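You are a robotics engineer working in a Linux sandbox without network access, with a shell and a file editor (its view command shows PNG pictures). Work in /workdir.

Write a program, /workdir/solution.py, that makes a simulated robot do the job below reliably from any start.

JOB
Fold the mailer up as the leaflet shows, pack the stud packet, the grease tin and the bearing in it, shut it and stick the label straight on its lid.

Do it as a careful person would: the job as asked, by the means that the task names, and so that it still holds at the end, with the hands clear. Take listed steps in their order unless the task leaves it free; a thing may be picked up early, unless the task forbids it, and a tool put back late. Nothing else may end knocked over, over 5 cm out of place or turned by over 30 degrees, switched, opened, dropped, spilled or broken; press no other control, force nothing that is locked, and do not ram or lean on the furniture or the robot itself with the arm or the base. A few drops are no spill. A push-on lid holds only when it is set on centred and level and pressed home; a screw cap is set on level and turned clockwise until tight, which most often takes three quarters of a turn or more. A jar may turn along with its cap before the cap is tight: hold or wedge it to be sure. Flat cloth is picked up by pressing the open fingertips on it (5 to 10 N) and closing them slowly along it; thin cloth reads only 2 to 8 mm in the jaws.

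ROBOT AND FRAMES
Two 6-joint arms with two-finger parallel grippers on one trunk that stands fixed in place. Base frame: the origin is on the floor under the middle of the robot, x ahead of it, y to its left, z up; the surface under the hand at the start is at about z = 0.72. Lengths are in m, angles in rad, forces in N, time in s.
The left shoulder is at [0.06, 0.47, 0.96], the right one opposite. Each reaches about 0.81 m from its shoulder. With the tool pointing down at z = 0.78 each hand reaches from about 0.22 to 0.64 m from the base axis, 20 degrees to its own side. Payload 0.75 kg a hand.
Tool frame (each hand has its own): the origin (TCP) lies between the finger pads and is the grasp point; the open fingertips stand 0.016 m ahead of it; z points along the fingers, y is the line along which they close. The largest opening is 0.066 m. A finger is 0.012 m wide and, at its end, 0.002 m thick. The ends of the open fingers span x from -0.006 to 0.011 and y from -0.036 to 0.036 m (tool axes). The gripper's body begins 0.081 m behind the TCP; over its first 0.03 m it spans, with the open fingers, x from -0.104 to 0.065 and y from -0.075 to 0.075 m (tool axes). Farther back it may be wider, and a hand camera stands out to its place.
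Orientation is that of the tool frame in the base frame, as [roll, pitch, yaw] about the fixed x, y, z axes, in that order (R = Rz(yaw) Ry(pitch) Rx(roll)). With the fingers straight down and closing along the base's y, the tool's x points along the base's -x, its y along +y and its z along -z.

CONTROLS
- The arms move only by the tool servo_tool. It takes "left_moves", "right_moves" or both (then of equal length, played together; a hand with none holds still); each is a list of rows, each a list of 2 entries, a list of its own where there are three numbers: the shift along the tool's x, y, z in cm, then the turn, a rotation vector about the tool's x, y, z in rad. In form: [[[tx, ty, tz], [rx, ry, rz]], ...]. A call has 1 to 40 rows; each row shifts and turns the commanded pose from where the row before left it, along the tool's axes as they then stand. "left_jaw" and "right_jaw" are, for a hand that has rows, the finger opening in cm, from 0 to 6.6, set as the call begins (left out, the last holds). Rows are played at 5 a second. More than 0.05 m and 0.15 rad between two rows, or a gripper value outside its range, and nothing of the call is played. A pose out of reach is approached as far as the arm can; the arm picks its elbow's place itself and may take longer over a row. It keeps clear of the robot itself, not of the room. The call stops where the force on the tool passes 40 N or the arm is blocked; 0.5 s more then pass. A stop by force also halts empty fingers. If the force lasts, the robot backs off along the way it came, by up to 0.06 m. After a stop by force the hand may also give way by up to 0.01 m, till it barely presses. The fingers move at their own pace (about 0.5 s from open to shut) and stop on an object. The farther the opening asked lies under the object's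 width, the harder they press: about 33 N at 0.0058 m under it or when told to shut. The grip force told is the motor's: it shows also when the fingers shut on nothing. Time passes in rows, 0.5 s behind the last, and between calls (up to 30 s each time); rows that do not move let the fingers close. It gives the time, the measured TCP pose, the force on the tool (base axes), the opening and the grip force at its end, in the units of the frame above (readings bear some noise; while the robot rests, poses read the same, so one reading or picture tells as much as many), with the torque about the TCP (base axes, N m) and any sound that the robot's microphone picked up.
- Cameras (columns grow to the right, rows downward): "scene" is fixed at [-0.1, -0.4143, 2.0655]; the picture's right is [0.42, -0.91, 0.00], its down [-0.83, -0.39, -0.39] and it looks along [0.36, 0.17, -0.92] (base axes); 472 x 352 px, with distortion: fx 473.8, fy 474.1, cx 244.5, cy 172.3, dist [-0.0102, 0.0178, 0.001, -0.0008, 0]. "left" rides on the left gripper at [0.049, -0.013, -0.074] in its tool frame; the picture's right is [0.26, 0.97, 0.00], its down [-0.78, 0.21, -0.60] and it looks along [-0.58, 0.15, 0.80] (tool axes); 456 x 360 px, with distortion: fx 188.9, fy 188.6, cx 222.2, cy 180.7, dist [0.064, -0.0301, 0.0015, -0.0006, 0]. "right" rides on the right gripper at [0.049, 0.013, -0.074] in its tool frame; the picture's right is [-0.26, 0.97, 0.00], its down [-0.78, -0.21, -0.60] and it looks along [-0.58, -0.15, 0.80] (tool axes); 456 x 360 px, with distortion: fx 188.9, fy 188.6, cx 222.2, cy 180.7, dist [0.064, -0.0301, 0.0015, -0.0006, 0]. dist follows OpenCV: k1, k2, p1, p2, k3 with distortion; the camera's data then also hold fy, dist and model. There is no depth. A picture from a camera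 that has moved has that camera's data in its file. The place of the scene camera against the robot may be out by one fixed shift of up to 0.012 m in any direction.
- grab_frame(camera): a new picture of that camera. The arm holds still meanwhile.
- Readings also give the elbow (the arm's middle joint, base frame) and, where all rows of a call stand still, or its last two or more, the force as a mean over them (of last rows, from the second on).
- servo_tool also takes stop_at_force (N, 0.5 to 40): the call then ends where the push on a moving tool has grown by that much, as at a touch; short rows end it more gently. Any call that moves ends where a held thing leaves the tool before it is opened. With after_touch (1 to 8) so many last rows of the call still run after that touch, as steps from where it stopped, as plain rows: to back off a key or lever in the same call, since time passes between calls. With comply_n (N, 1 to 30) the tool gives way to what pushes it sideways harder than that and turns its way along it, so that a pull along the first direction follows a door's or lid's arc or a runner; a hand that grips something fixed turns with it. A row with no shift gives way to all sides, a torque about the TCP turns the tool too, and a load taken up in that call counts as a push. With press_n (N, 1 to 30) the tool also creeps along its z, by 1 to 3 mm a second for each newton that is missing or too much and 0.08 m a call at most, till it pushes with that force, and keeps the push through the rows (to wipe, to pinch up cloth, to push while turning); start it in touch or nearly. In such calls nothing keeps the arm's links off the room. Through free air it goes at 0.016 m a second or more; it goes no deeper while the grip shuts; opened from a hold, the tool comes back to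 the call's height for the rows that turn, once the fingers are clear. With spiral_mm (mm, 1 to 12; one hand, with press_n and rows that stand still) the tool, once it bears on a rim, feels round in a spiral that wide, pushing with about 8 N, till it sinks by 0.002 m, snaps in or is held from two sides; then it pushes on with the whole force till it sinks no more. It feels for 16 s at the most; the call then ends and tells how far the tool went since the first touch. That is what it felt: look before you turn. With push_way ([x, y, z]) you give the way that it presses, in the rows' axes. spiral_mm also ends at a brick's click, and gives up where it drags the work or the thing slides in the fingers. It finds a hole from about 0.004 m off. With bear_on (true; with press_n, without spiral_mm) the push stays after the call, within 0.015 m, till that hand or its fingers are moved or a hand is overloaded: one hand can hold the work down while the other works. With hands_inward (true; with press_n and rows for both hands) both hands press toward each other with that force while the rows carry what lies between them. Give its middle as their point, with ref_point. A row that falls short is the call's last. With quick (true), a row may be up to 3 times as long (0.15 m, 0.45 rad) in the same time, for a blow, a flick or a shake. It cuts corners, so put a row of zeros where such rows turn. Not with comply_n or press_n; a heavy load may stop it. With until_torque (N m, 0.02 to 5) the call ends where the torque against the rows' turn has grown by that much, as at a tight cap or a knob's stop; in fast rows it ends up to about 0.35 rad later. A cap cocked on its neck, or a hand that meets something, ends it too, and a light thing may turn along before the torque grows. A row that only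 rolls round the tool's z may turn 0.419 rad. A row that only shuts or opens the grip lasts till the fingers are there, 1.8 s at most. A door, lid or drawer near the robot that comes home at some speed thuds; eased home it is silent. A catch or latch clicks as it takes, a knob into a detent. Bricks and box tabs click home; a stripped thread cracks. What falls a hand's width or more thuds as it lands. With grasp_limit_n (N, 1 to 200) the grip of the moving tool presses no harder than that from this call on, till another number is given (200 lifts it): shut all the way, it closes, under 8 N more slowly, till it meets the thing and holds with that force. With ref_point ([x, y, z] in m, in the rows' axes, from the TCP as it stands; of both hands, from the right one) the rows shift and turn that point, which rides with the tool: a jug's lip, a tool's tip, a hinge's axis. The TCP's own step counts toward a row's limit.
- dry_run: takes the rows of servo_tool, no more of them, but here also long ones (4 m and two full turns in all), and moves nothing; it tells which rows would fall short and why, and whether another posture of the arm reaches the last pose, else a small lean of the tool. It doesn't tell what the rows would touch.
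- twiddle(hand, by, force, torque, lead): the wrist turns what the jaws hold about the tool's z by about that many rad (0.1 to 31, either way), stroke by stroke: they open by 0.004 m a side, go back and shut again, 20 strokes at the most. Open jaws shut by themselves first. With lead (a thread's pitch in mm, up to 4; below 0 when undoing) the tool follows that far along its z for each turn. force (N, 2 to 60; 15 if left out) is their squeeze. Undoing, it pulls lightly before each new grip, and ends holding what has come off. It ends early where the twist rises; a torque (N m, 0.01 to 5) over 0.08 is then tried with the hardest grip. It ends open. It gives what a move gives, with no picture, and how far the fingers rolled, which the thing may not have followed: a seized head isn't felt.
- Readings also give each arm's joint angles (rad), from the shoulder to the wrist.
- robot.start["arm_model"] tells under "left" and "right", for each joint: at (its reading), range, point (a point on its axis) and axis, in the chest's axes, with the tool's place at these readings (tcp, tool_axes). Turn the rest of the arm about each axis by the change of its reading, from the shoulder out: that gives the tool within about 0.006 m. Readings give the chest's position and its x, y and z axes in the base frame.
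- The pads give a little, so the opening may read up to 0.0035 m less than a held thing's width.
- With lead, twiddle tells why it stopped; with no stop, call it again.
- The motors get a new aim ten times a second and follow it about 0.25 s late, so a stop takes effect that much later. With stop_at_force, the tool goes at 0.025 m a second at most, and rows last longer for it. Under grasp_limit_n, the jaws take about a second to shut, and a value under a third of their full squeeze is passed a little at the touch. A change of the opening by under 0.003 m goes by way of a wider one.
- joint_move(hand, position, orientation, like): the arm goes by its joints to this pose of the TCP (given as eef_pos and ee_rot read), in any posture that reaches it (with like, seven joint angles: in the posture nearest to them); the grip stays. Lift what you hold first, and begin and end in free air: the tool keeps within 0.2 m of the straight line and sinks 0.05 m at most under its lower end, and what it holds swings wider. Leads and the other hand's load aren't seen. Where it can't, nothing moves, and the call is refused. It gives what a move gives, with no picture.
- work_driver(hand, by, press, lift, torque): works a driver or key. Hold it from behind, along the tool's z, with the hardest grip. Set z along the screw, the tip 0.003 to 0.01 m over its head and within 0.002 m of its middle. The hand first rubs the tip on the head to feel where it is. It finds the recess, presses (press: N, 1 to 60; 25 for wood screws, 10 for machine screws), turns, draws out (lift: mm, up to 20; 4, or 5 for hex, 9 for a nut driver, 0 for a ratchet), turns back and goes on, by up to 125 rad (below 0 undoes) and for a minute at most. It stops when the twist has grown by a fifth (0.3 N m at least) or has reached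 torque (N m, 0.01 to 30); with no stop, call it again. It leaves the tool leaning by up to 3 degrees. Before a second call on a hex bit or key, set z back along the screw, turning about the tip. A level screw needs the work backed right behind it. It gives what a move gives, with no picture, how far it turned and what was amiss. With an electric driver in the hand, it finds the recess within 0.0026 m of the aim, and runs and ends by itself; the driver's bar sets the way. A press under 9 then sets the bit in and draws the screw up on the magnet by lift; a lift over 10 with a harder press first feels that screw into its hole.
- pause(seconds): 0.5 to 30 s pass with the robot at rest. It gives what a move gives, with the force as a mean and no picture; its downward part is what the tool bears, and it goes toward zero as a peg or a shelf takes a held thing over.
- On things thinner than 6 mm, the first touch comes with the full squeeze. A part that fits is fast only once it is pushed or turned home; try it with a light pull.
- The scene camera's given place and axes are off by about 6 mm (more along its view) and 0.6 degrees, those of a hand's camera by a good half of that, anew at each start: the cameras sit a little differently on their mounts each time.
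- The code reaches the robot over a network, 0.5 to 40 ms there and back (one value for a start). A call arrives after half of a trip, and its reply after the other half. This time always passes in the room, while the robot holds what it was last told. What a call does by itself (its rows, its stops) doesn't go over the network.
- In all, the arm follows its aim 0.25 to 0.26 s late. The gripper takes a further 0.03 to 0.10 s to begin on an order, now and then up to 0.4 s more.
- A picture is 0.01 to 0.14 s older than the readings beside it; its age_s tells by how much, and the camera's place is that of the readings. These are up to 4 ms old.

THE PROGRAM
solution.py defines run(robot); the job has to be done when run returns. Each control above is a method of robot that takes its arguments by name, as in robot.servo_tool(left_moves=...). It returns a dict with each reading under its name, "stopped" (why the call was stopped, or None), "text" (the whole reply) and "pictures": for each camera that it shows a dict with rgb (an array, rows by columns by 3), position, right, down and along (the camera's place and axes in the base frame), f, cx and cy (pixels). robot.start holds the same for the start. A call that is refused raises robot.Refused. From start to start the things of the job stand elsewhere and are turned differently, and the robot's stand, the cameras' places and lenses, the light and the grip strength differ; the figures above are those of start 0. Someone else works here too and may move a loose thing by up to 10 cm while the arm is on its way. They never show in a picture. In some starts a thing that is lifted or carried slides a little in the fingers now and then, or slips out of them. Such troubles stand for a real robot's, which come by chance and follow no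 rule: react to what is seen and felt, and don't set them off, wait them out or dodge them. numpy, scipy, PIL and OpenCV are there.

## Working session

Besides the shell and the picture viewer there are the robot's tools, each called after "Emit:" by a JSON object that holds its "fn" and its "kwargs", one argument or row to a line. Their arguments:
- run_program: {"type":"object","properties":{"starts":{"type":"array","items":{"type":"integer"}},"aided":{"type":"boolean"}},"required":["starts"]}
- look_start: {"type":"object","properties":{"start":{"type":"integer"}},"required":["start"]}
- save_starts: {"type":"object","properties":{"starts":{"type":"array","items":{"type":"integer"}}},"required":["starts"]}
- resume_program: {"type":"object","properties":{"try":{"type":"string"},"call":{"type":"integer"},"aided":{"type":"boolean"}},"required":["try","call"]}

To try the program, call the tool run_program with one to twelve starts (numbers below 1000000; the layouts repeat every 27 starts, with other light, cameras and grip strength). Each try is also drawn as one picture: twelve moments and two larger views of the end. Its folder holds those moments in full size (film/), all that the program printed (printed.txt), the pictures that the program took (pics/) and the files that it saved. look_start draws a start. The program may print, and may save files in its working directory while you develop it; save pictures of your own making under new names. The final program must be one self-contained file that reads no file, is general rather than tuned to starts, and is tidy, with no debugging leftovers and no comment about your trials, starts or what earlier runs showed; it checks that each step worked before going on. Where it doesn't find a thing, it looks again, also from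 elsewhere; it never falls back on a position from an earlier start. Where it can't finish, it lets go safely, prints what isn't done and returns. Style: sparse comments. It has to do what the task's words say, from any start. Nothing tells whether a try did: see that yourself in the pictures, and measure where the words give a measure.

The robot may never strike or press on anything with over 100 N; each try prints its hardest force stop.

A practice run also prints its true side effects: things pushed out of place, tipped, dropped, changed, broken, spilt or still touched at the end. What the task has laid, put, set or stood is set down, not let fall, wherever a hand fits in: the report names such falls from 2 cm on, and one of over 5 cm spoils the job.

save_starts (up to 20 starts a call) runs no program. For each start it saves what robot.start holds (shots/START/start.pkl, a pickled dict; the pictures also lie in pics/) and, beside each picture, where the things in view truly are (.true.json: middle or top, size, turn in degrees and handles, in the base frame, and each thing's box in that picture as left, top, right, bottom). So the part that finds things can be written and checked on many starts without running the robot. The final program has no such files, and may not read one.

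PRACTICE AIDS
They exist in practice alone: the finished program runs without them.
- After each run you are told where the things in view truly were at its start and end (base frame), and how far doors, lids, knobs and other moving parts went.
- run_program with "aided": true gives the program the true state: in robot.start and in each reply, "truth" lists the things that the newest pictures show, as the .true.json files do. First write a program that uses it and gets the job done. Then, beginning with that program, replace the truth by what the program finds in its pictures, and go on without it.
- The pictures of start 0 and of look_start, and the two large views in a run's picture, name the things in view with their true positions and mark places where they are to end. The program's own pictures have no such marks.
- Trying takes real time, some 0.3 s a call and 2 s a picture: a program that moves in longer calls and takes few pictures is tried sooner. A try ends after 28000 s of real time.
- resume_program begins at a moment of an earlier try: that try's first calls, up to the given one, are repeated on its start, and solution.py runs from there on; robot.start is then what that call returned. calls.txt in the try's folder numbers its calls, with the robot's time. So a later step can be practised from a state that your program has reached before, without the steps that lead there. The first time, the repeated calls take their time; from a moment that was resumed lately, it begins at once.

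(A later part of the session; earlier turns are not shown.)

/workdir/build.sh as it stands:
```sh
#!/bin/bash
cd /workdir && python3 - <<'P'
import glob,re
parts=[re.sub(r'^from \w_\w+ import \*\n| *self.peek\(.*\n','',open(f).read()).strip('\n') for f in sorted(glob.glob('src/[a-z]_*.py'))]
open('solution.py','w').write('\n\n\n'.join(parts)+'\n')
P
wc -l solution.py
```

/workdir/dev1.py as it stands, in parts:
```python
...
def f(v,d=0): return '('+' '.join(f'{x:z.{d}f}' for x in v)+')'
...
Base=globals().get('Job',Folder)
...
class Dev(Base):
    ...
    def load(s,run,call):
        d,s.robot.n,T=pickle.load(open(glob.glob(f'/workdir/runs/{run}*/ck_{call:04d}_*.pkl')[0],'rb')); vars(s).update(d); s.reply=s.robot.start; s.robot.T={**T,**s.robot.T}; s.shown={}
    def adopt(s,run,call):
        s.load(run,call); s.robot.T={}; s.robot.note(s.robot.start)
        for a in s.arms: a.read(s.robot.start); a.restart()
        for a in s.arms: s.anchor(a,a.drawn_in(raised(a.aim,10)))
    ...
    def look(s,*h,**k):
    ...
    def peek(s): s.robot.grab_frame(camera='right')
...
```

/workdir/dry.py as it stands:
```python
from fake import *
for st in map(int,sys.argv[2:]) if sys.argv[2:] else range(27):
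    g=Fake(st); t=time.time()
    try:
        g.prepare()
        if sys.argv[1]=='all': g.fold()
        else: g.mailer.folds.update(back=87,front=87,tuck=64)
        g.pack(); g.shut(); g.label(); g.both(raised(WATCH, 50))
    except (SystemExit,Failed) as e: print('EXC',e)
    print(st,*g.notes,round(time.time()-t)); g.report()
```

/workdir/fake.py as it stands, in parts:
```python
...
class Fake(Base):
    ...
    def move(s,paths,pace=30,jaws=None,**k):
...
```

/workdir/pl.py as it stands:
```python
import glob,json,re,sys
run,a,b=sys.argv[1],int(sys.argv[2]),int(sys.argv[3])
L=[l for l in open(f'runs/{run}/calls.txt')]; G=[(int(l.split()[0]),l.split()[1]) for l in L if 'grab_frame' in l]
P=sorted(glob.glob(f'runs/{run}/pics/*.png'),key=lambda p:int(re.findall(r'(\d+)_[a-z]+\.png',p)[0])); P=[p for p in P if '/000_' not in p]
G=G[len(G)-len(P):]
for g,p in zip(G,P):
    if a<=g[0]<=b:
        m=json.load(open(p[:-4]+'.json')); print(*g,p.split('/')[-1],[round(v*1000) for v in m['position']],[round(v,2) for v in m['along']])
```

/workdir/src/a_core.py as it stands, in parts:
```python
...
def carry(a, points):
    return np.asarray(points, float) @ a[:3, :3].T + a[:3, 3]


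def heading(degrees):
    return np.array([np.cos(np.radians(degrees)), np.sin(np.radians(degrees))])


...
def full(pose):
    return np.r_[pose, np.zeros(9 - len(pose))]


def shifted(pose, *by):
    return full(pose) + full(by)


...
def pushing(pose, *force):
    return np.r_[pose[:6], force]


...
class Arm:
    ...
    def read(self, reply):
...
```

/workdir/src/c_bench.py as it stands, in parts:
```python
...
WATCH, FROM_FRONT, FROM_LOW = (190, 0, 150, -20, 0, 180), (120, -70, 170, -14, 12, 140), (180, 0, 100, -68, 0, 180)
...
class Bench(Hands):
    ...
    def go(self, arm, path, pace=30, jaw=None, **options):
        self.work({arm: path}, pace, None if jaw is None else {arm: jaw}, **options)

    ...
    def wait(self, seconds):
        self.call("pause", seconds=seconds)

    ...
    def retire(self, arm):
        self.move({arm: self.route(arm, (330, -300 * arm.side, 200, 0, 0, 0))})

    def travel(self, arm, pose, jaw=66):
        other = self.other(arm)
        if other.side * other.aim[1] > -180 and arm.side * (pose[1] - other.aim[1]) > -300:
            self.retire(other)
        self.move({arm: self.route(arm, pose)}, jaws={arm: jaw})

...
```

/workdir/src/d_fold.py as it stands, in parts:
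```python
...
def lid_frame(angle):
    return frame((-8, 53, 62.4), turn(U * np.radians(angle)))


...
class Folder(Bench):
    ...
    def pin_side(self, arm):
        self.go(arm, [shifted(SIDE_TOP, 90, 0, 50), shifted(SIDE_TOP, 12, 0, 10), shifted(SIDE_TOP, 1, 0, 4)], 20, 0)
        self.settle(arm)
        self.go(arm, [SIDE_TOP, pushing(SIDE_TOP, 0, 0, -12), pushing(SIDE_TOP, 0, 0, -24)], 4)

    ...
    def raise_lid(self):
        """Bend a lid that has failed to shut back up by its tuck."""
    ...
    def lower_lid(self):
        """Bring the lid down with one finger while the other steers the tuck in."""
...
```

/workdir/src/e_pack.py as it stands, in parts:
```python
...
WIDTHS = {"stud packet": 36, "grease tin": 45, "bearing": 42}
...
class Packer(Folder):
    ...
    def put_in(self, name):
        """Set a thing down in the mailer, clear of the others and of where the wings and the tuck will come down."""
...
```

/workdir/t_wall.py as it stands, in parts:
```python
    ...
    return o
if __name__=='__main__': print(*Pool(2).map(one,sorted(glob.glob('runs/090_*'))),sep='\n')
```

```bash
cd /workdir; sed -n '9,$p' runs/109_start90/log.txt | grep "look#\| l=\|tf=\|!" | cut -c1-130; cat > solution.py <<'P'
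import sys; sys.path.insert(0,'/workdir')
from dev1 import *
@guarded
def run(g):
    g.adopt('101_start90',555); L,R=g.arms; look=lambda: g.look('lid','tuck',views=[FROM_LOW]); look()
    g.pin_side(R)
    p=[full((*carry(lid_frame(a),(0,2,75)),-50,0,180)) for a in (10,30,50,70,90)]
    g.go(L,[shifted(p[0],150,20,20),shifted(p[0],0,20,20)],jaw=0); g.go(L,p+[pushing(p[-1],0,0,-20)],5); g.peek(); g.wait(15); g.go(L,[p[3],p[2],p[1],shifted(p[1],150,0,20)],8)
    g.mailer.folds.update({"lid": 91, "tuck": 88}); look()
    g.raise_lid(); look()
    g.lower_lid(); look()
P
```

```text
#566 R(85 0 68) e(0 -1 -1) F(2 -3 2) M(0 0 1) bw=91 fw=87 l=19 tf=63 
#572 L(8 12 127) e(-1 -1 -4) F(3 3 0) M(0 0 1) l=27 tf=91 
#574 L(8 12 117) e(1 -4 -3) F(2 2 0) o48 M(0 0 1) l=30 tf=124 
#575 L(8 12 117) e(2 -2 -1) F(3 3 1) o48 M(0 0 0) l=27 
#577 L(8 2 109) e(0 1 -1) F(3 4 0) o48 M(0 0 1) l=35 
#579 L(8 -5 100) e(-1 1 -2) F(3 4 2) o48 M(0 0 1) l=46 
#581 L(8 -12 89) e(-1 1 -2) F(1 3 3) o51 M(0 0 1) l=56 tf=121 
#583 L(8 -16 78) e(-2 2 -2) F(2 2 4) o52 M(0 0 1) l=67 
#585 L(8 -21 89) e(-6 0 -8) F(-2 -2 6) M(-1 0 1) l=78 tf=98 
#587 L(8 -23 81) e(-5 -3 -10) F(1 1 6) M(-1 0 1) l=91 tf=88 
look#603 t1111 (0.97) (374 57 -90) e(-1 0 0) l 91/88 tf 88
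```

Emit:
{"fn": "resume_program", "kwargs": {
  "try": "100_start90",
  "call": 567,
  "aided": true
}}

```text
start 90: the program ran to its end; ended at 1211 s after 90 calls; force stops 0; side effects: none; picture: runs/110_start90/film.png
truly, at the start (base frame, m): mailer middle [0.283, -0.18, 0.721], turned -84.0 degrees; stud packet middle [0.425, 0.023, 0.728], turned -99.0 degrees; mailer inside top [0.287, -0.18, 0.723], turned -84.0 degrees; grease tin middle [0.339, 0.132, 0.728], turned 145.0 degrees; bearing middle [0.504, 0.061, 0.728], turned 37.0 degrees; label middle [0.357, -0.501, 0.795], turned -96.0 degrees; mailer left inner wall middle [0.265, 0.005, 0.721], turned to -0.0 degrees (shut 90.0, open 0.0); mailer left wall top middle [0.268, -0.028, 0.721], turned to -0.0 degrees (shut 90.0, open 0.0); mailer left back ear middle [0.353, -0.065, 0.721], turned to 0.0 degrees (shut 90.0, open 0.0); mailer left outer wall middle [0.272, -0.062, 0.721], turned to -0.0 degrees (shut 90.0, open 0.0); mailer left lid wing middle [0.435, -0.065, 0.721], turned to 0.0 degrees (shut 90.0, open 0.0); label feeder middle [0.402, -0.505, 0.757], turned -96.0 degrees; leaflet middle [0.569, -0.597, 0.863], turned -88.0 degrees; mailer left front ear middle [0.193, -0.081, 0.721], turned to -0.0 degrees (shut 90.0, open 0.0); mailer right back ear middle [0.374, -0.279, 0.721], turned to 0.0 degrees (shut 90.0, open 0.0); mailer right lid wing middle [0.455, -0.263, 0.721], turned to 0.0 degrees (shut 90.0, open 0.0)
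truly, at the end (base frame, m): mailer middle [0.375, 0.052, 0.721], turned -87.0 degrees; stud packet middle [0.372, 0.083, 0.731], turned 3.0 degrees; bearing middle [0.356, 0.03, 0.731], turned 60.0 degrees; label middle [0.357, -0.501, 0.795], turned -96.0 degrees; mailer left lid wing middle [0.368, 0.128, 0.795], turned to 93.9 degrees (shut 90.0, open 0.0); mailer right lid wing middle [0.377, -0.023, 0.795], turned to 95.0 degrees (shut 90.0, open 0.0); mailer right wall top middle [0.38, -0.033, 0.782], turned to 91.2 degrees (shut 90.0, open 0.0); mailer left wall top middle [0.371, 0.137, 0.783], turned to 88.0 degrees (shut 90.0, open 0.0); mailer right outer wall middle [0.38, -0.036, 0.752], turned to 89.5 degrees (shut 90.0, open 0.0); mailer left outer wall middle [0.37, 0.141, 0.752], turned to 89.5 degrees (shut 90.0, open 0.0); mailer right inner wall middle [0.38, -0.029, 0.753], turned to 88.1 degrees (shut 90.0, open 0.0); mailer left inner wall middle [0.371, 0.134, 0.753], turned to 91.3 degrees (shut 90.0, open 0.0); mailer right front ear middle [0.348, -0.034, 0.753], turned to 89.4 degrees (shut 90.0, open 0.0); mailer left front ear middle [0.339, 0.136, 0.753], turned to 89.4 degrees (shut 90.0, open 0.0); mailer tuck flap middle [0.322, 0.049, 0.853], turned to 15.6 degrees (shut 90.0, open 0.0); mailer lid middle [0.386, 0.053, 0.813], turned to 51.2 degrees (shut 90.0, open 0.0)
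truly, parts that move: mailer left inner wall turns from 90 (shut) to 0 (open) degrees: -0 at the start, -0 to 91.6 on the way, 91.3 at the end; mailer left wall top turns from 90 (shut) to 0 (open) degrees: -0 at the start, -0 to 88.6 on the way, 88 at the end; mailer left back ear turns from 90 (shut) to 0 (open) degrees: 0 at the start, 0 to 90.5 on the way, 89.5 at the end; mailer left outer wall turns from 90 (shut) to 0 (open) degrees: -0 at the start, -0 to 90.4 on the way, 89.5 at the end; mailer left lid wing turns from 90 (shut) to 0 (open) degrees: 0 at the start, 0 to 94.5 on the way, 93.9 at the end; mailer left front ear turns from 90 (shut) to 0 (open) degrees: -0 at the start, -0 to 91.1 on the way, 89.4 at the end; mailer right back ear turns from 90 (shut) to 0 (open) degrees: 0 at the start, 0 to 89.4 on the way, 89.4 at the end; mailer right lid wing turns from 90 (shut) to 0 (open) degrees: 0 at the start, 0 to 95.4 on the way, 95 at the end
```

```bash
cd /workdir; sed -n '9,$p' runs/110_start90/log.txt | grep "look#\| l=\|tf=\|!" | cut -c1-130
```

```text
#566 R(85 0 68) e(0 0 0) F(3 -2 1) M(0 0 1) bw=91 fw=87 l=19 tf=63 
#569 L(8 -22 64) e(1 4 4) F(0 2 24) M(0 0 1) l=88 tf=3 
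#571 M(0 0 1) fw=83 l=99 tf=-50 
#572 L(-142 17 148) e(-1 2 0) F(1 4 -3) M(0 0 1) bw=86 l=62 
#577 L(-190 0 150) e(-1 1 2) F(0 -1 -3) R(190 0 150) e(0 -1 0) F(4 -3 0) M(8 -2 1) tf=-7 
look#580 t1100 (0.92) (372 48 -90) e(0 0 -1) bw 87? l 53 tf -7
#581 L(-85 0 67) e(-2 1 0) F(-3 -4 3) M(0 0 1) l=53 
#588 R(52 -45 153) e(0 -1 0) F(4 -3 3) o2 M(0 0 1) l=55 tf=-10 
#589 R(52 8 174) e(-1 -3 -1) F(-2 3 -5) o2 M(0 2 2) bw=84 lfe=91 l=19 tf=55 
#591 R(52 8 174) e(-1 -4 -1) F(-2 2 -3) o30 M(0 2 2) lbe=90 l=17 tf=44 
look#600 t1144 (0.93) (374 51 -87) e(-1 0 -1) l 14? tf 37?
#601 R(85 0 68) e(-1 0 1) F(2 -3 3) M(0 1 1) l=14 rbe=89 
#606 L(8 53 181) e(-1 -5 1) F(-4 -6 1) M(0 1 1) tf=39 
#607 L(8 27 135) e(-5 1 -7) F(2 5 -1) M(0 1 1) l=38 
#609 L(8 25 125) e(2 -7 4) F(2 1 4) o47 M(0 1 1) l=46 
#611 L(8 25 125) e(-10 12 -9) F(-4 -5 2) o47 M(0 1 1) l=43 
#613 L(8 11 117) e(-7 7 -8) F(3 5 -2) o49 M(0 1 1) bw=86 l=55 riw=89 rwt=90 
#615 L(8 11 117) e(0 -2 0) F(-1 1 -2) o49 M(0 1 1) l=53 
#617 L(8 -1 106) e(0 -6 -4) F(3 4 -2) o49 M(0 1 1) l=64 
#619 L(8 -1 106) e(-2 1 0) F(1 2 -2) o49 M(0 1 1) bw=91 l=60 
#621 L(8 -10 93) e(-5 0 -3) F(4 4 -1) o51 M(0 1 1) l=76 
#624 L(8 -16 78) e(-3 3 1) F(1 2 7) o54 M(0 1 1) l=86 tf=22 
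#625 L(8 -16 78) e(-1 0 0) F(-1 0 8) o54 M(0 1 1) tf=14 
#627 L(8 -21 89) e(-5 -5 -9) F(-3 -3 3) M(0 1 1) l=81 tf=31 
#629 L(8 -23 81) e(-5 -3 -6) F(-2 0 11) M(0 1 1) l=86 tf=24 
#631 L(8 -24 73) e(-2 -1 0) F(-1 0 16) M(0 1 1) tf=12 
#633 L(8 -24 73) e(-2 -2 0) F(0 -1 24) M(0 1 1) l=88 tf=6 
#635 M(0 1 1) tf=-12 
#636 L(8 -24 93) e(0 -3 2) F(2 2 -2) M(0 1 1) l=70 tf=14 
#637 L(-122 -24 153) e(0 0 0) F(2 3 -2) R(174 0 114) e(1 0 -2) F(-2 4 -2) M(-1 0 0) tf=16 
#642 L(-190 0 150) e(-2 0 1) F(-1 1 -2) R(190 0 150) e(1 -1 1) F(3 -3 -1) M(-1 0 0) l=51 
look#645 t1211 (0.98) (373 52 -87) e(0 0 0) bw 92? l 51 tf 16
```

```bash
cd /workdir && cat > t_moved.py <<'P'
import sys,glob,pickle,re,time; sys.path.insert(0,'src')
from fake import *
from multiprocessing import Pool
D=pickle.load(open(glob.glob('runs/101_start89/ck_0473_*')[0],'rb'))[0]
def one(a):
    k,ang,r=a; names=list(WIDTHS); name=names[k]
    g=Fake(8); vars(g).update(copy.deepcopy(D)); g.notes=[]; g.trace=[]; g.move=lambda *a,**k: Base.move(g,*a,**k)
    spots=[(582,375,240),(582,290,0),(582,235,0)] if r else [(582,200,240),(582,400,0),(582,340,0)]
    for i,n in enumerate(names): g.things[n]=np.array(spots[i] if i>=k else (386,54,0),float)
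    g.things[name][:2]+=95*heading(ang); p=g.things[name].copy()
    if p[0]>650: p[0]=g.things[name][0]=650
    if any(np.linalg.norm((p-g.things[n])[:2])<50 for n in names if n!=name): return ''
    g.retire(g.right); g.travel(g.left,(430,250,205,0,0,0))
    old=g.rake; g.rake=lambda n:(old(n),g.notes.append('rake'))
    t=time.time()
    try: g.put_in(name); o='ok'
    except Failed as e: o='FAILED '+str(e)
    return f'{name[:2]} {f(p)} {" ".join(g.notes)} {o} {time.time()-t:.0f}s'
if __name__=='__main__':
    for o in Pool(2).imap(one,list(product(range(3),range(0,360,45),(0,1)))):
        if o: print(o,flush=True)
P
timeout 560 python3 t_moved.py; python3 pl.py 100_start83 78 104
```

```text
st (650 200 240) rake rake stl(-8 56) ok 5s
st (650 375 240) rake stl(-15 -133) ok 3s
st (649 267 240) rake stl(-15 -143) ok 3s
st (649 442 240) rake stl(-15 -137) ok 4s
st (582 470 240) rake stl(-8 -125) ok 5s
st (515 267 240) stl(-8 56) ok 1s
st (515 442 240) stl(-15 -134) ok 0s
st (487 200 240) stl(-8 58) ok 0s
st (487 375 240) stl(-8 -113) ok 0s
st (515 133 240) stl(-8 53) ok 0s
st (515 308 240) stl(-8 70) ok 1s
st (582 105 240) rake stl(-15 70) ok 8s
st (649 133 240) rake rake stl(-15 71) ok 10s
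st (649 308 240) rake rake stl(-8 -145) ok 7s
gr (650 400 0) rake grl(-15 -131) ok 4s
gr (650 290 0) rake grl(-15 -131) ok 2s
gr (649 467 0) rake rake grl(8 1) ok 7s
gr (649 357 0) rake grl(-15 -155) ok 2s
gr (582 495 0) rake FAILED the grease tin can't be reached 10s
gr (582 385 0) grl(-8 -139) ok 1s
gr (515 467 0) rake grl(0 102) ok 4s
gr (515 357 0) grl(-8 -44) ok 0s
gr (487 400 0) grl(-8 -39) ok 0s
gr (487 290 0) grl(-8 -33) ok 0s
gr (515 333 0) grl(-8 -47) ok 0s
gr (515 223 0) grl(-8 -39) ok 0s
gr (649 333 0) rake grl(-15 123) ok 3s
gr (649 223 0) rake rake grl(-8 58) ok 4s
be (650 340 0) rake bel(-15 -147) ok 2s
be (650 235 0) rake bel(-15 -166) ok 2s
be (649 407 0) rake bel(-15 -150) ok 3s
be (649 302 0) rake bel(-15 -140) ok 2s
be (582 435 0) bel(-15 -124) ok 1s
be (582 330 0) bel(-8 -145) ok 0s
be (515 407 0) bel(-8 -48) ok 0s
be (515 302 0) bel(-8 -40) ok 0s
be (487 340 0) bel(-8 -37) ok 0s
be (487 235 0) bel(-8 1) ok 0s
be (515 273 0) bel(-8 37) ok 0s
be (515 168 0) bel(-8 -34) ok 0s
be (582 245 0) bel(-8 -153) ok 0s
be (582 140 0) bel(-15 108) ok 0s
be (649 273 0) rake bel(-15 -143) ok 2s
be (649 168 0) rake rake bel(-8 53) ok 6s
79 119.3 094_left.png [228, 258, 903] [0.33, 0.53, -0.78]
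82 122.6 097_left.png [226, 260, 837] [0.33, 0.52, -0.79]
85 125.3 101_left.png [228, 258, 814] [0.33, 0.52, -0.79]
100 145.8 118_left.png [225, 56, 1013] [0.58, 0.23, -0.78]
103 150.3 122_left.png [386, 56, 1015] [0.57, 0.24, -0.79]
```

```bash
cd /workdir && ./build.sh && wc solution.py && python3 -c "import ast;ast.parse(open('solution.py').read())" && timeout 300 python3 dry.py no 0 | tail -20
```

```text
1777 solution.py
 1777 10607 86626 solution.py
0 grl(38 -30) >(368 69) bel(0 71) >(312 -137) stl(0 -118) >(248 -143) stl(-8 -143) grl(-15 -131) bel(-8 -157) L(-30 50 0) 22
('prepare/clear_table/park/park/pick/pick/close_in/travel', 'left') (76 47 -8 23 55 -7 61 82 320 215 23)
('prepare/clear_table/park/park/pick/pick/close_in', 'left') (59 20 82 23 55 -5 49 32 342 215 4)
('prepare/clear_table/park/park', 'left') (175 8 -8 63 55 -9 51 128 394 285 13)
('prepare/calibrate', 'right') (63 77 271 23 28 -19 67 48 47 -2 26)
('pack/put_in/bear', 'left') (21 13 27 31 41 -11 55 -2 137 181 11)
('shut/crease_lid', 'left') (101 26 47 48 87 -7 52 -8 83 194 10)
('shut/close/lower_lid', 'left') (92 53 54 24 19 -17 68 -11 56 195 19)
('shut/square_up', 'left') (137 124 101 33 64 -6 76 4 50 184 19)
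('shut/square_up', 'right') (17 209 221 22 52 -12 101 4 50 61 30)
time 418.4 calls 167 pics 47
```

```bash
cd /workdir && cat src/d_fold.py
```

```text
from c_bench import *

SIDE_WALL = (84, -15, 28, 0, 13, 270)
OFF_SIDE_WALL = [SIDE_WALL, (85, -25, 110, 0, 13, 270), (170, -25, 140, 0, 5, 270)]
SIDE_TOP = (84, 0, 63.5, -45, 0, 90)
OFF_SIDE_TOP = [shifted(SIDE_TOP, 2, 0, 8), shifted(SIDE_TOP, 90, 0, 50)]
SIDE_STATES = [(90, 87, 93), (0, 0, 0), *product((0, 15, 30, 50), (0, 38), (12, 40, 70))]


def on_finger(pose, opening, way):
    """The pose that puts one open finger, the one further against way, where the given pose has its tips."""
    across = pose_frame(pose)[:3, 1]
    return shifted(pose, *(across * np.sign(across @ way) * opening / 2))


def unwound(path):
    path = np.array(path)
    path[:, 5] = np.unwrap(path[:, 5], period=360)
    return list(path)


def on_side(angle, push=2, inward=0):
    """Fingertips (u, z, push_u, push_z) that carry the far edge of a side which stands at this angle."""
    cos, sin = heading(angle)
    return 88.2 + 124 * cos, 124 * sin - 9.5, -push * sin - inward * cos, push * cos - inward * sin


def spanning(back, front, lean, force):
    """The pose in which the fingers, coming from the side, touch these two points."""
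    across = unit(back - front)
    up = np.cross(U, across)
    cos, sin = heading(lean)
    along = -(cos * up + sin * U)
    return pushing(frame_pose(frame((back + front) / 2 + 5 * sin * up, np.c_[np.cross(-across, along), -across, along]), 180), *force)


def lid_frame(angle):
    return frame((-8, 53, 62.4), turn(U * np.radians(angle)))


def roof(angle, tuck, opening, reach, down=0, forward=0):
    """One finger on the lid and one so far out on the tuck, with the push in the lid's axes."""
    cos, sin = heading(tuck)
    v, z = 1.5 * cos - reach * sin, 100.3 + reach * cos + 1.5 * sin
    contacts = carry(lid_frame(angle), [(0, 1.5, z - np.sqrt(opening ** 2 - (1.5 - v) ** 2)), (0, v, z)])
    return spanning(*contacts, np.interp(angle, (0, 40), (62, 50)), lid_frame(angle)[:3, :3] @ (0, -forward, -down))


def on_tuck(angle, tuck):
    """A pinch on the tuck from the side, with the lid and the tuck at these angles."""
    ridge = carry(lid_frame(angle), (60, 0, 100.3))
    return swung(full((*(ridge + 33 * Z), -85, 0, 0)), ridge, U, angle + tuck)


def palm(angle, force):
    back = carry(lid_frame(angle), (0, 1.5, 45.5))
    return spanning(back, back - 66 * np.r_[0, heading(-10)], 50, (0, 0, -force))


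class Folder(Bench):
    def at_station(self, within):
        return np.all(np.abs(self.mailer.place - self.station) < within)

    def hold(self, arm, pose, press, jaw=0):
        self.go(arm, [raised(pose, 70), raised(pose, 9)], jaw=jaw)
        self.go(arm, [pose, pushing(pose, 0, 0, -press / 2), pushing(pose, 0, 0, -press)], 4)

    def slide(self):
        """Slide the flat blank toward its station under two fingertips, turning it by 40 degrees at most."""
        start = self.mailer.place
        start[2] = -90 + wrap(start[2] + 90)
        angle = np.clip(-90 - start[2], -40, 40)
        end = self.station if abs(angle) < 40 else np.r_[(400, -10) - 33 * heading(start[2] + angle + 90), start[2] + angle]
        paths = {}
        for arm in self.arms:
            spot = np.r_[(0, 20) - 85 * arm.side * heading(90 - start[2] - angle / 2), 3]
            tips = [carry(flat(*place), spot) for place in np.linspace(start, end, 4)]
            lean_x = np.interp(tips[0][0], (240, 400), (-10, 10))
            lean_y = arm.side * np.interp(arm.side * tips[0][1], (100, 250), (22, 50))
            paths[arm] = [full((*tip, lean_x, lean_y, 0)) for tip in tips]
        self.move({arm: [raised(path[0], 90), raised(path[0], 9)] for arm, path in paths.items()}, jaws=dict.fromkeys(self.arms, 0))
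        self.move({arm: [path[0], pushing(path[0], 0, 0, -8)] for arm, path in paths.items()}, 4)
        self.move({arm: [pushing(p, *(3 * unit(path[-1] - path[0])[:2]), -8) for p in path] for arm, path in paths.items()}, 10)
        self.move({arm: [path[-1], raised(path[-1], 60)] for arm, path in paths.items()}, 15)
        self.mailer.place = end.copy()

    def tow(self):
        """Draw the mailer to its station by its front wall."""
        cos, sin = heading(self.mailer.folds["front"])
        grasp = (26, -51.5 - 44 * cos, 1.5 + 44 * sin, -8, 0, 180)
        way = [shifted(grasp, 120, -20, 80, -10, 15), shifted(grasp, 0, -12, 45, 0, 18), shifted(grasp, 0, 0, 20, 0, 8), grasp]
        self.go(self.left, way, 15, 30)
        self.grip(self.left, 0)
        self.mailer.place = self.station.copy()
        self.go(self.left, raised(grasp, 1), 12)
        self.grip(self.left, 30)
        self.go(self.left, way[::-1])

    def least_y(self):
        """How far to the right the label feeder lets the mailer lie."""
        return min(carry(flat(*self.things["label"]), 45 * V)[1], -340) + 415

    def bring_to(self, station):
        self.station = np.maximum(station, (0, self.least_y(), -90))
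        step = self.tow if self.mailer.folds["front"] > 50 else self.slide
        self.achieve("the mailer can't be put in place", step, lambda: self.look() and self.at_station((8, 12, 3.5)), 9)

    def attempt(self, what, step, done, tries=4):
        """Achieve a step for which the mailer has to lie at its station."""
        def in_place():
            if not self.at_station((16, 24, 7)):
                self.bring_to(self.station)
            step()

        self.achieve(what, in_place, done, tries)

    def pinch_up(self, arm, edge, outward, spin, tilt, length, squeeze, press):
        """Bend a flat flap up: one finger stands behind its hinge, the other catches its edge, and the hand rolls.
        Tells how much farther out the fingers should have stood."""
        out, gap = np.r_[heading(outward), 0], 0.43 * (66 - length)
        pivot = np.r_[edge, 3] + out * (gap - 66)
        level = raised(swung(np.r_[pivot + 33 * out, 0, 0, spin], pivot, out, tilt), 5 * abs(heading(tilt)[1]))

        def rolled(roll, rise, force=0, inward=0):
            rise += max(0, -3 - 66 * heading(roll)[1])
            pose = swung(level, pivot + out * gap / 2, np.cross(out, Z), roll)
            return pushing(shifted(pose, *(rise * Z - inward * out)), *(-force * Z - inward * out / 2))

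        def heights():
            pose = relative(self.mailer.place, arm.pose())
            return np.array([on_finger(pose, 66, way * out * (arm.side, 1, 1))[2] for way in (-1, 1)])

        self.go(arm, [rolled(0, 60), rolled(0, 7)], jaw=66)
        self.settle(arm, 1.2)
        self.go(arm, [rolled(2, 0), rolled(2, 0, 10)], 3)
        inner = heights()[0]
        self.go(arm, [rolled(-7, 0, 10), rolled(-7, -1, 10, 3)], 3)
        step = heights()[1] - inner
        roll = np.degrees((step + 0.3) / 66)
        for _ in range(3):
            self.go(arm, rolled(roll, 0, press, 3), 3)
            slack = np.diff(heights())[0] - step
            if slack > 0:
                break
            roll += np.degrees((0.4 - slack) / 66)
        self.grip(arm, 50, squeeze)
        margin = arm.opening - max(length - 1.5, 54)
        correction = 2 if arm.opening < 51 else min(margin - 2.5, 0) / 2
        if margin > 0:
            self.go(arm, [rolled(roll, -1, press, 3) for roll in np.linspace(0, 35, 8)], 3)
            roll = 35
        self.go(arm, rolled(roll, 0, 3), jaw=arm.opening + 4, grasp_limit_n=200)
        self.go(arm, rolled(roll, 3), jaw=66)
        self.go(arm, [rolled(roll, 30), rolled(0, 60)], 15)
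        return correction

    def start_flap(self, arm, flap, edge, outward, *pinch):
        def step():
            nonlocal edge
            edge = edge + heading(outward) * self.pinch_up(arm, edge, outward, *pinch)
            self.mailer.folds[flap] = 10

        if not self.mailer.lifted(flap):
            self.attempt("a flap doesn't lift off the table", step, lambda: self.look(flap) and self.mailer.lifted(flap), 8)

    def push_front(self):
        holder = (30, 42, 4, -40, 0, 90)

        def finger(angle, radius, push, inward=0, drop=0):
            cos, sin = heading(angle)
            return (20, -51.5 - radius * cos, 1.5 + radius * sin - drop, -15, np.interp(angle, (0, 30, 60), (3, 7, 20)), 180,
                    0, inward * cos + push * sin, push * cos - inward * sin)

        self.hold(self.right, holder, 22)
        self.go(self.left, [(20, -119, z, -15, -5, 180) for z in (70, 10)], jaw=0)
        self.go(self.left, (20, -118, 3, -15, -5, 180), 4)
        for path in ([finger(14, 62, 0, 10, 12), finger(30, 62, 7, 10, 12), finger(45, 62, 7, 6, 12), finger(60, 62, 7, 3, 12)],
                     [finger(angle, 45, 8.4) for angle in range(75, 136, 15)]):
            self.work({self.left: path, self.right: [pushing(holder, 0, -0.7 * p[7], -22) for p in path]}, 8)
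        self.wait(10)
        away = [finger(125, 45, 7), finger(110, 45, 5), finger(90, 45, 2), finger(60, 45, 0), (20, -80, 110, -15, 20, 180)]
        self.work({self.left: away, self.right: pushing(holder, 0, 0, -15)}, 15)
        self.go(self.right, [raised(holder, 10), raised(holder, 80)])
        self.mailer.folds["front"] = 83

    def carry_back(self):
        """Fold the back wall by carrying the lid over by its wing."""
        left, right = self.arms
        near, far = (65, 8, 4, -45, 0, 90), (185, 0, 4, -20, 0, 0)
        flat_grasp = np.array([110, 176, 1.5, -90, 0, -90])
        arc = unwound([swung(swung(flat_grasp, (77, 0, 1.5), -V, 40 - angle * 7 / 17), (0, 51.5, 1.5), U, angle) for angle in range(0, 146, 5)])
        under = [on_finger((u, 176, z, -50, 0, -90), 24, Z) for u, z in ((134, 10), (134, 3.5), (120, 3.5))]
        self.hold(right, near, 15)
        self.go(left, [(134, 150, 100, -50, 0, 90), (134, 150, 100, -50, 0, -90), under[0]], jaw=24)
        self.go(left, under[1:] + arc[:1], 5)
        self.grip(left, 0, 12)
        if left.opening < 1:
            raise Failed("the wing isn't in the fingers")
        self.go(left, arc[1:20])
        self.go(left, arc[18:7:-1])
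        self.go(right, [shifted(near, 5, 0, 11), shifted(near, 85, 0, 56)], 15)
        self.hold(right, far, 22, 66)
        self.go(left, arc[9:25])
        self.go(left, arc[25:])
        self.wait(10)
        self.go(left, arc[28:14:-1])
        self.grip(left, 40)
        self.mailer.folds.update({"back": 75, "lid": 1, ("wing", -1): 2})
        self.go(left, [shifted(arc[15], 5, 0, 45), shifted(arc[15], 45, 0, 70), (210, 30, 170, -40, 0, 180)])
        self.go(right, [raised(far, 5), raised(far, 60)])

    def raise_wall(self, wall, angle, fold, flap, *pinch):
        folds = self.mailer.folds

        def step():
            self.start_flap(self.left, flap, *pinch)
            fold()

        self.attempt(f"the {wall} wall isn't up", step, lambda: self.look(wall) and folds[wall] > angle)

    def raise_walls(self):
        self.raise_wall("front", 72, self.push_front, "front", (30, -111.5), -90, 180, -10, 59, 11, 20)
        self.bring_to(NEAR_STATION)
        self.raise_wall("back", 62, self.carry_back, ("wing", -1), (128, 168), 0, 90, 20, 51, 8, 15)
        self.bring_to(STATION)

    def pinch_front_ear(self, arm):
        """Sweep a front ear round with one finger and pinch it against its wall."""
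        def jaws(angle, radius=32, behind=4, force=0):
            ahead = heading(angle + 90)
            return np.r_[(85, -75) + radius * heading(angle) - behind * ahead, 28, -44, 0, 174, force * ahead]

        pinch = (52, -50, 28, -44, 0, 174)
        self.go(arm, [raised(jaws(0, 70, 22), 10), jaws(0, behind=20)], 20, 40)
        self.go(arm, [jaws(0)] + [jaws(angle, force=3) for angle in np.linspace(15, 90, 6)] + [jaws(135, 45, 0, 2)], 8)
        self.go(arm, pinch, jaw=0)
        self.wait(1)
        self.go(arm, shifted(pinch, 0, 6), jaw=40)
        self.go(arm, [jaws(90, behind=6), jaws(70, behind=20), raised(jaws(70, behind=70), 10)], 12)
        self.mailer.folds["front ear", arm.side] = 92

    def sweep_back_ear(self, arm):
        cos, sin = heading(self.mailer.folds["back"])
        root, inward = np.array([85, 51.5 + 20 * cos, 1.5 + 20 * sin]), np.array([0, -sin, cos])

        def finger(angle, radius=36, behind=6, force=0):
            along, ahead = (np.array([U, inward]).T @ heading(a) for a in (angle, angle + 90))
            yaw = np.interp(angle, (60, 160), (0, -18))
            return np.r_[root + along * radius - ahead * behind, -58 * heading(yaw), 90 + yaw, ahead * force]

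        self.go(arm, [(180, 0, 70, -50, 0, 120), shifted(finger(0, 62, 18), 0, 0, 8, 6), finger(0, behind=16)], 20, 0)
        self.go(arm, [finger(0)] + [finger(angle, force=3) for angle in np.linspace(15, 90, 6)], 8)
        self.go(arm, [finger(angle, force=3) for angle in np.linspace(105, 162, 5)], 8)
        self.wait(6)
        self.go(arm, [finger(140, force=2), finger(115, force=1), finger(90, behind=10), finger(70, behind=20), shifted(finger(70, behind=55), 0, 0, 18, 8)], 15)
        self.mailer.folds["back ear", arm.side] = 88
        self.mailer.folds["back"] -= 6

    def fold_ears(self, arm):
        holder, floor = self.other(arm), (45, -15, 4, -10, 5, 270)
        ears = {("front ear", arm.side): self.pinch_front_ear, ("back ear", arm.side): self.sweep_back_ear}
        above = [shifted(floor, 115, 0, 106), raised(floor, 106)]

        def unfolded():
            return [ear for ear in ears if self.mailer.folds[ear] < 65]

        def step():
            self.work({holder: above, arm: (190, -40, 80, -44, 0, 174)})
            self.hold(holder, floor, 20)
            for ear in unfolded():
                ears[ear](arm)
            self.work({holder: [raised(floor, 6)] + above[::-1], arm: (190, 0, 90, -50, 0, 120)})

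        self.attempt("an ear isn't folded in", step, lambda: self.look(*ears) and not unfolded())

    def hold_ears(self, arm):
        """Press on a side's ears and draw them together until the walls stand upright. Tells the way off."""
        def walls():
            return np.array([self.mailer.folds["front"], self.mailer.folds["back"]])

        def ends():
            return 51.5 + (42.5, -46) @ heading(walls())

        def pose(force):
            level = full((70, np.diff(spread)[0] / 2, heights.mean(), -60, 0, 180))
            return pushing(swung(level, level[:3], U, np.clip(bearing((spread.sum(), *np.diff(heights))), -18, 10)), 0, 0, -force)

        spread, heights = 33 + ends() - ends().mean(), np.array([61.0, 61])
        self.go(arm, [shifted(pose(0), 90, 0, 45), raised(pose(0), 12)], jaw=66)
        self.settle(arm, 1.5)
        self.go(arm, [pose(0), pose(14)], 5)
        for _ in range(7):
            missing = np.clip(88 - walls(), -4, 9)
            if np.abs(missing).max() < 2.8:
                break
            spread, heights = np.maximum(spread - 0.9 * missing, ends() - 4), heights - 0.4 * np.minimum(missing, 5)
            self.go(arm, pose(18), jaw=spread.sum())
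            self.mailer.folds.update(zip(("front", "back"), walls() + missing))
            self.look(arms=[self.other(arm)])
        return [pose(0), (80, -10, 88, -60, 0, 180), (170, -20, 100, -40, 0, 180)]

    def hold_side(self, arm):
        """Grip a finished side wall. Tells the way off."""
        self.go(arm, OFF_SIDE_WALL[::-1], 20, 30)
        self.grip(arm, 0)
        self.go(arm, pushing(SIDE_WALL, -2, 0, -20))
        self.look(arms=[self.other(arm)])
        return OFF_SIDE_WALL

    def scoop_side(self, arm):
        """Get the fingers under a side's lifted edge and swing the whole side up. Tells whether it came freely."""
        def fingers(u, z, push_u=0, push_z=0):
            return u, -18, z, -21, 0, 180, push_u, 0, push_z

        self.go(arm, [fingers(226, 70), fingers(224, 10)], jaw=40)
        self.settle(arm, 1.5)
        self.go(arm, [fingers(221, 4), fingers(*on_side(6, 0, 4))], 3)
        self.go(arm, [fingers(*on_side(angle, 2, inward)) for angle, inward in ((12, 4), (20, 4), (35, 4), (50, 3), (65, 1), (78, 0))], 8)
        free = arm.lag() < 10
        self.go(arm, [fingers(*on_side(60, 1)), fingers(*on_side(40, 0)), fingers(225, 60)], 15)
        self.mailer.folds.update({("outer", arm.side): 29, ("inner", arm.side): 15})
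        self.look(("outer", arm.side), arms=[arm])
        return free and self.mailer.folds["outer", arm.side] > 20

    def roll_side(self, arm):
        """Roll a raised side over the ears with the inner finger and close the fingers round it. Tells whether it went in."""
        def finger(u, z, push_u=0, push_z=0, lean=8):
            return on_finger((u, -15, z, -lean, np.interp(u, (120, 200), (13, 0)), 270, push_u, 0, push_z), 66, U)

        self.go(arm, [finger(225, 130), finger(215, 50)], jaw=66)
        if self.mailer.folds["outer", arm.side] < 42:
            self.go(arm, [finger(*on_side(angle)) for angle in (30, 50, 65)], 8)
            if arm.lag() > 10:
                self.go(arm, [finger(*on_side(40, 0)), finger(225, 80)], 15)
                return False
            self.go(arm, [finger(*on_side(80)), finger(84, 112, -3), finger(66, 108, -3, -1)], 8)
        else:
            self.go(arm, [finger(145, 35), finger(104, 52, -4), finger(94, 68, -4)], 8)
        self.go(arm, [finger(84, 80, -3, -1), finger(77, 76, -9, -8), finger(72, 68, -5, -14, lean=4)], 5)
        for stage in ((70, 58, 3, -12), (70, 45, 8, -5), (72, 28, 7, -2)):
            self.go(arm, finger(*stage, lean=0), 5)
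            if arm.pose()[2] > stage[1] + 13:
                self.go(arm, [finger(80, 85), finger(110, 95), finger(190, 130)], 10)
                return False
        for jaw in (66, 56, 46, 36, 26):
            self.go(arm, shifted(SIDE_WALL, jaw / 2 - 16), jaw=jaw)
        return True

    def click_side(self, arm):
        """Pinch a rolled side and rock it until its tab clicks home."""
        def rocked(lean, force=0):
            return pushing(shifted(SIDE_WALL, np.clip(lean / 5, -2, 1), 0, 0, lean), -force, 0, -force)

        clicks = self.clicks
        for _ in range(3):
            self.go(arm, shifted(SIDE_WALL, -4), 8, 0)
            self.go(arm, rocked(-10))
            self.go(arm, rocked(5, 5))
            self.go(arm, rocked(11, 8))
            if self.clicks > clicks:
                break
            self.go(arm, shifted(SIDE_WALL, -2), jaw=26)
        self.go(arm, SIDE_WALL, jaw=30)
        self.go(arm, OFF_SIDE_WALL)

    def press_side(self, arm):
        lean = (-55, 0, 180)
        self.go(arm, [(160, 0, 105, *lean), (72, 0, 78, *lean)], jaw=20)
        for force in (10, 18, 26):
            self.go(arm, [(72, 0, 62, *lean, 0, 0, -force)], 5)
        self.go(arm, [(72, 0, 62, *lean), (80, 0, 85, *lean), (170, -20, 100, -40, 0, 180)], 15)

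    def lock_side(self, arm, hold):
        hinges = outer, _, inner = [(name, arm.side) for name in ("outer", "top", "inner")]
        folds, holder, clicks = self.mailer.folds, self.other(arm), self.clicks

        def step():
            self.start_flap(arm, inner, (215, -22), 0, 270, 0, 59, 9, 15)
            way_off = hold(holder)
            if folds[outer] > 80:
                self.go(arm, OFF_SIDE_WALL[::-1], 20, 30)
            if folds[outer] > 80 or (folds[outer] > 20 or self.scoop_side(arm)) and self.roll_side(arm):
                folds.update(zip(hinges, SIDE_STATES[0]))
                self.click_side(arm)
                self.press_side(arm)
            self.go(holder, way_off[0], jaw=holder.opening + 14)
            self.go(holder, way_off[1:])

        def locked():
            self.look()
            if folds[outer] < 85 or self.clicks == clicks:
                self.look(among=[dict(zip(hinges, angles)) for angles in SIDE_STATES], views=[FROM_FRONT])
            return folds[outer] > 80 and self.clicks > clicks

        self.attempt(f"the {arm.name} side wall hasn't locked", step, locked, 5)
        self.mailer.fix({name: 88 for name in hinges + [("front ear", arm.side), ("back ear", arm.side)]})

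    def crease_tuck(self):
        left, right = self.arms
        wall, grasp = (30, -53, 38, -35, 0, 180), full((40, 63.3, 198.4, -85, 0, 0))
        arc = unwound([swung(grasp, (0, 61.3, 162.4), U, a) for a in np.linspace(0, 125, 13)])
        self.go(left, [shifted(wall, 130, 0, 70), shifted(wall, 35, 0, 40), wall], 15, 30)
        self.grip(left, 0)
        self.go(left, pushing(wall, 0, 0, -12))
        self.go(right, [(165, 20, 185, -62, 0, 130), shifted(grasp, 110)], jaw=40)
        self.go(right, grasp, 15)
        self.grip(right, 0)
        self.go(right, arc[1:])
        self.go(right, arc[11:6:-1])
        self.grip(right, 24)
        self.go(right, [shifted(arc[7], 120), (170, 30, 165, -62, 0, 180)], 15)
        self.go(left, wall, jaw=24)
        self.go(left, [shifted(wall, 35, 0, 40), shifted(wall, 130, 0, 70)])
        self.mailer.folds["tuck"] = 64

    def sweep_wing(self, arm):
        """Sweep a wing round with the front finger and pinch it against the lid."""
        def jaws(u, v, push_u=0, push_v=0):
            return np.r_[u, v + 33, 110, -62, 0, 180, push_u, push_v, 0]

        holder, floor = self.other(arm), (25, -8, 4, 0, 16, 270)
        way = [(170, -42, 110, 0, 25, 270), (25, -42, 90, 0, 25, 270), (25, -14, 45, 0, 20, 270), raised(floor, 9)]
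        self.work({holder: way, arm: [shifted(jaws(165, 55), 0, 0, 20, 22), shifted(jaws(152, 92), 0, 0, 0, 22), jaws(108, 92)]}, 20, {holder: 0, arm: 66})
        self.go(holder, [floor, pushing(floor, 0, 0, -11), pushing(floor, 0, 0, -22)], 4)
        self.go(arm, [jaws(108, 62), jaws(107, 42, -1, -4), jaws(103, 27, -3, -4), jaws(94, 20, -5, -3), jaws(79, 20, -6), jaws(60, 28, -5, 2),
                      jaws(46, 33, -3, 2)], 8)
        self.go(arm, jaws(42, 23), jaw=0)
        self.wait(1)
        self.go(arm, jaws(50, 3), 8, 66)
        self.go(arm, raised(jaws(180, 3), 10), 15)
        self.go(holder, way[::-1], 20)
        self.mailer.folds["wing", arm.side] = 92

    def fold_flaps(self):
        def folded(flap, angle):
            return self.look(flap, views=(FROM_LOW, FROM_FRONT)) and self.mailer.folds[flap] > angle

        self.bring_to(LID_STATION)
        self.attempt("the tuck flap isn't creased", self.crease_tuck, lambda: folded("tuck", 35))
        for arm in self.arms[::-1]:
            self.attempt("a wing isn't folded in", lambda: self.sweep_wing(arm), lambda: folded(("wing", arm.side), 82))

    def crease_lid(self):
        """Bend the lid forward by its ridge and let it spring back."""
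        stages = (-4, 62, 0, 0), (0, 78, 6, 0), (15, 78, 7, 2), (30, 72, 5, 3), (41, 68, 3, 4), (28, 62, 0, 2), (8, 62, 0, 0)
        path = [roof(angle, tuck, 29, 16, *push) for angle, tuck, *push in stages]
        self.go(self.left, [shifted(path[0], 150, 24, 14), shifted(path[0], 0, 24, 14)], jaw=29)
        self.go(self.left, path[:5], 6)
        self.go(self.left, path[5:], 8)
        self.go(self.left, [shifted(path[-1], 0, 20, 18), shifted(path[-1], 150, 20, 18)])
        self.mailer.folds["lid"] = 15

    def pin_side(self, arm):
        self.go(arm, [shifted(SIDE_TOP, 90, 0, 50), shifted(SIDE_TOP, 12, 0, 10), shifted(SIDE_TOP, 1, 0, 4)], 20, 0)
        self.settle(arm)
        self.go(arm, [SIDE_TOP, pushing(SIDE_TOP, 0, 0, -12), pushing(SIDE_TOP, 0, 0, -24)], 4)

    def lid_angle(self):
        return self.mailer.folds["lid"] + self.mailer.folds["back"] - 90

    def raise_lid(self):
        """Bend a lid that has failed to shut back up by its tuck."""
        left, right = self.arms
        arc = [on_tuck(*angles) for angles in [*np.linspace((self.lid_angle(), self.mailer.folds["tuck"]), (-32, 110), 9), (-12, 85), (8, 60)]]
        self.pin_side(left)
        self.go(right, shifted(arc[0], 110), jaw=50)
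        self.go(right, arc[0], 15)
        self.grip(right, 0)
        self.go(right, arc[1:], 8)
        self.peek()
        self.grip(right, 30)
        self.work({left: OFF_SIDE_TOP, right: [shifted(arc[-1], 120), (170, 30, 165, -62, 0, 180)]}, 15)
        self.mailer.folds.update(lid=15, tuck=64)

    def lower_lid(self):
        """Bring the lid down with one finger while the other steers the tuck in."""
        (left, right), folds = self.arms, self.mailer.folds
        start = min(self.lid_angle() - 2, 50)
        touch = roof(start, min(folds["tuck"], 75), 66, 33)
        self.pin_side(right)
        self.go(left, [shifted(touch, 150, 14, 22), shifted(touch, 0, 14, 22)], jaw=66)
        self.go(left, [touch, roof(start + 2, 76, 66, 33, 2), roof(start + 5, 90, 66, 33, 4)], 4)
        self.peek()
        for angle, tuck, opening in zip(np.linspace(min(start + 10, 55), 68, 5), (126, 120, 120, 118, 113), (45.5, 49, 49, 50, 53)):
            for trims in (2, 0, 0, 0, 0):
                with suppress(Slipped):  # The robot halts whenever the springy card leaves a finger.
                    self.go(left, roof(angle, tuck, opening, 33, 4, np.interp(angle, (25, 45), (0, 6))), 6, opening + 1)
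                    self.settle(left, 4, trims)
                    break
            self.peek()
        for angle, force in ((70, 10), (80, 12), (90, 15), (90, 25)):
            self.go(left, palm(angle, force), 3, 66)
            self.peek()
            if left.pose()[2] > left.aim[2] + 8:
                break
        else:
            self.wait(15)
        self.go(left, [palm(angle, 0), raised(palm(angle, 0), 20)], 3)
        self.work({left: [raised(palm(angle, 0), 30), shifted(palm(angle, 0), 130, 0, 80)], right: OFF_SIDE_TOP})
        folds.update({"lid": 91, "tuck": 88, ("wing", -1): 90, ("wing", 1): 90})

    def square_up(self):
        """Draw the shut mailer toward the robot between the hands and press its front and back upright."""
        def clamp(path):
            return {arm: [(u, -arm.side * v, z, -45, 0, 180, 0, arm.side * force, 0) for u, v, z, force in path] for arm in self.arms}

        way, squeeze = [(90, 60, 110, 0), (0, 76, 80, 0), (-14, 74, 48, 0)], [(-14, 63, 48, force) for force in (0, 3, 6, 9)]
        self.work(clamp(way), 20, dict.fromkeys(self.arms, 0))
        self.work(clamp(squeeze), 4)
        self.mailer.place[0] = 345
        self.work(clamp(squeeze[-1:]), 8)
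        self.work(clamp(squeeze[1:]))
        self.wait(8)
        self.work(clamp(squeeze[::-1] + way[1::-1]), 10)

    def shut(self):
        def lid_beyond(angle):
            return self.look("lid", "tuck", views=[FROM_LOW]) and self.lid_angle() > angle

        def close():
            if 28 < self.lid_angle() < 155 - self.mailer.folds["tuck"]:
                self.achieve("the lid can't be raised again", self.raise_lid, lambda: not lid_beyond(28), 2)
            self.lower_lid()

        self.attempt("the lid isn't creased", self.crease_lid, lambda: lid_beyond(4))
        self.achieve("the lid doesn't stay shut", close, lambda: lid_beyond(85), 5)
        self.achieve("the lid has come open", self.square_up, lambda: lid_beyond(85), 1)
```

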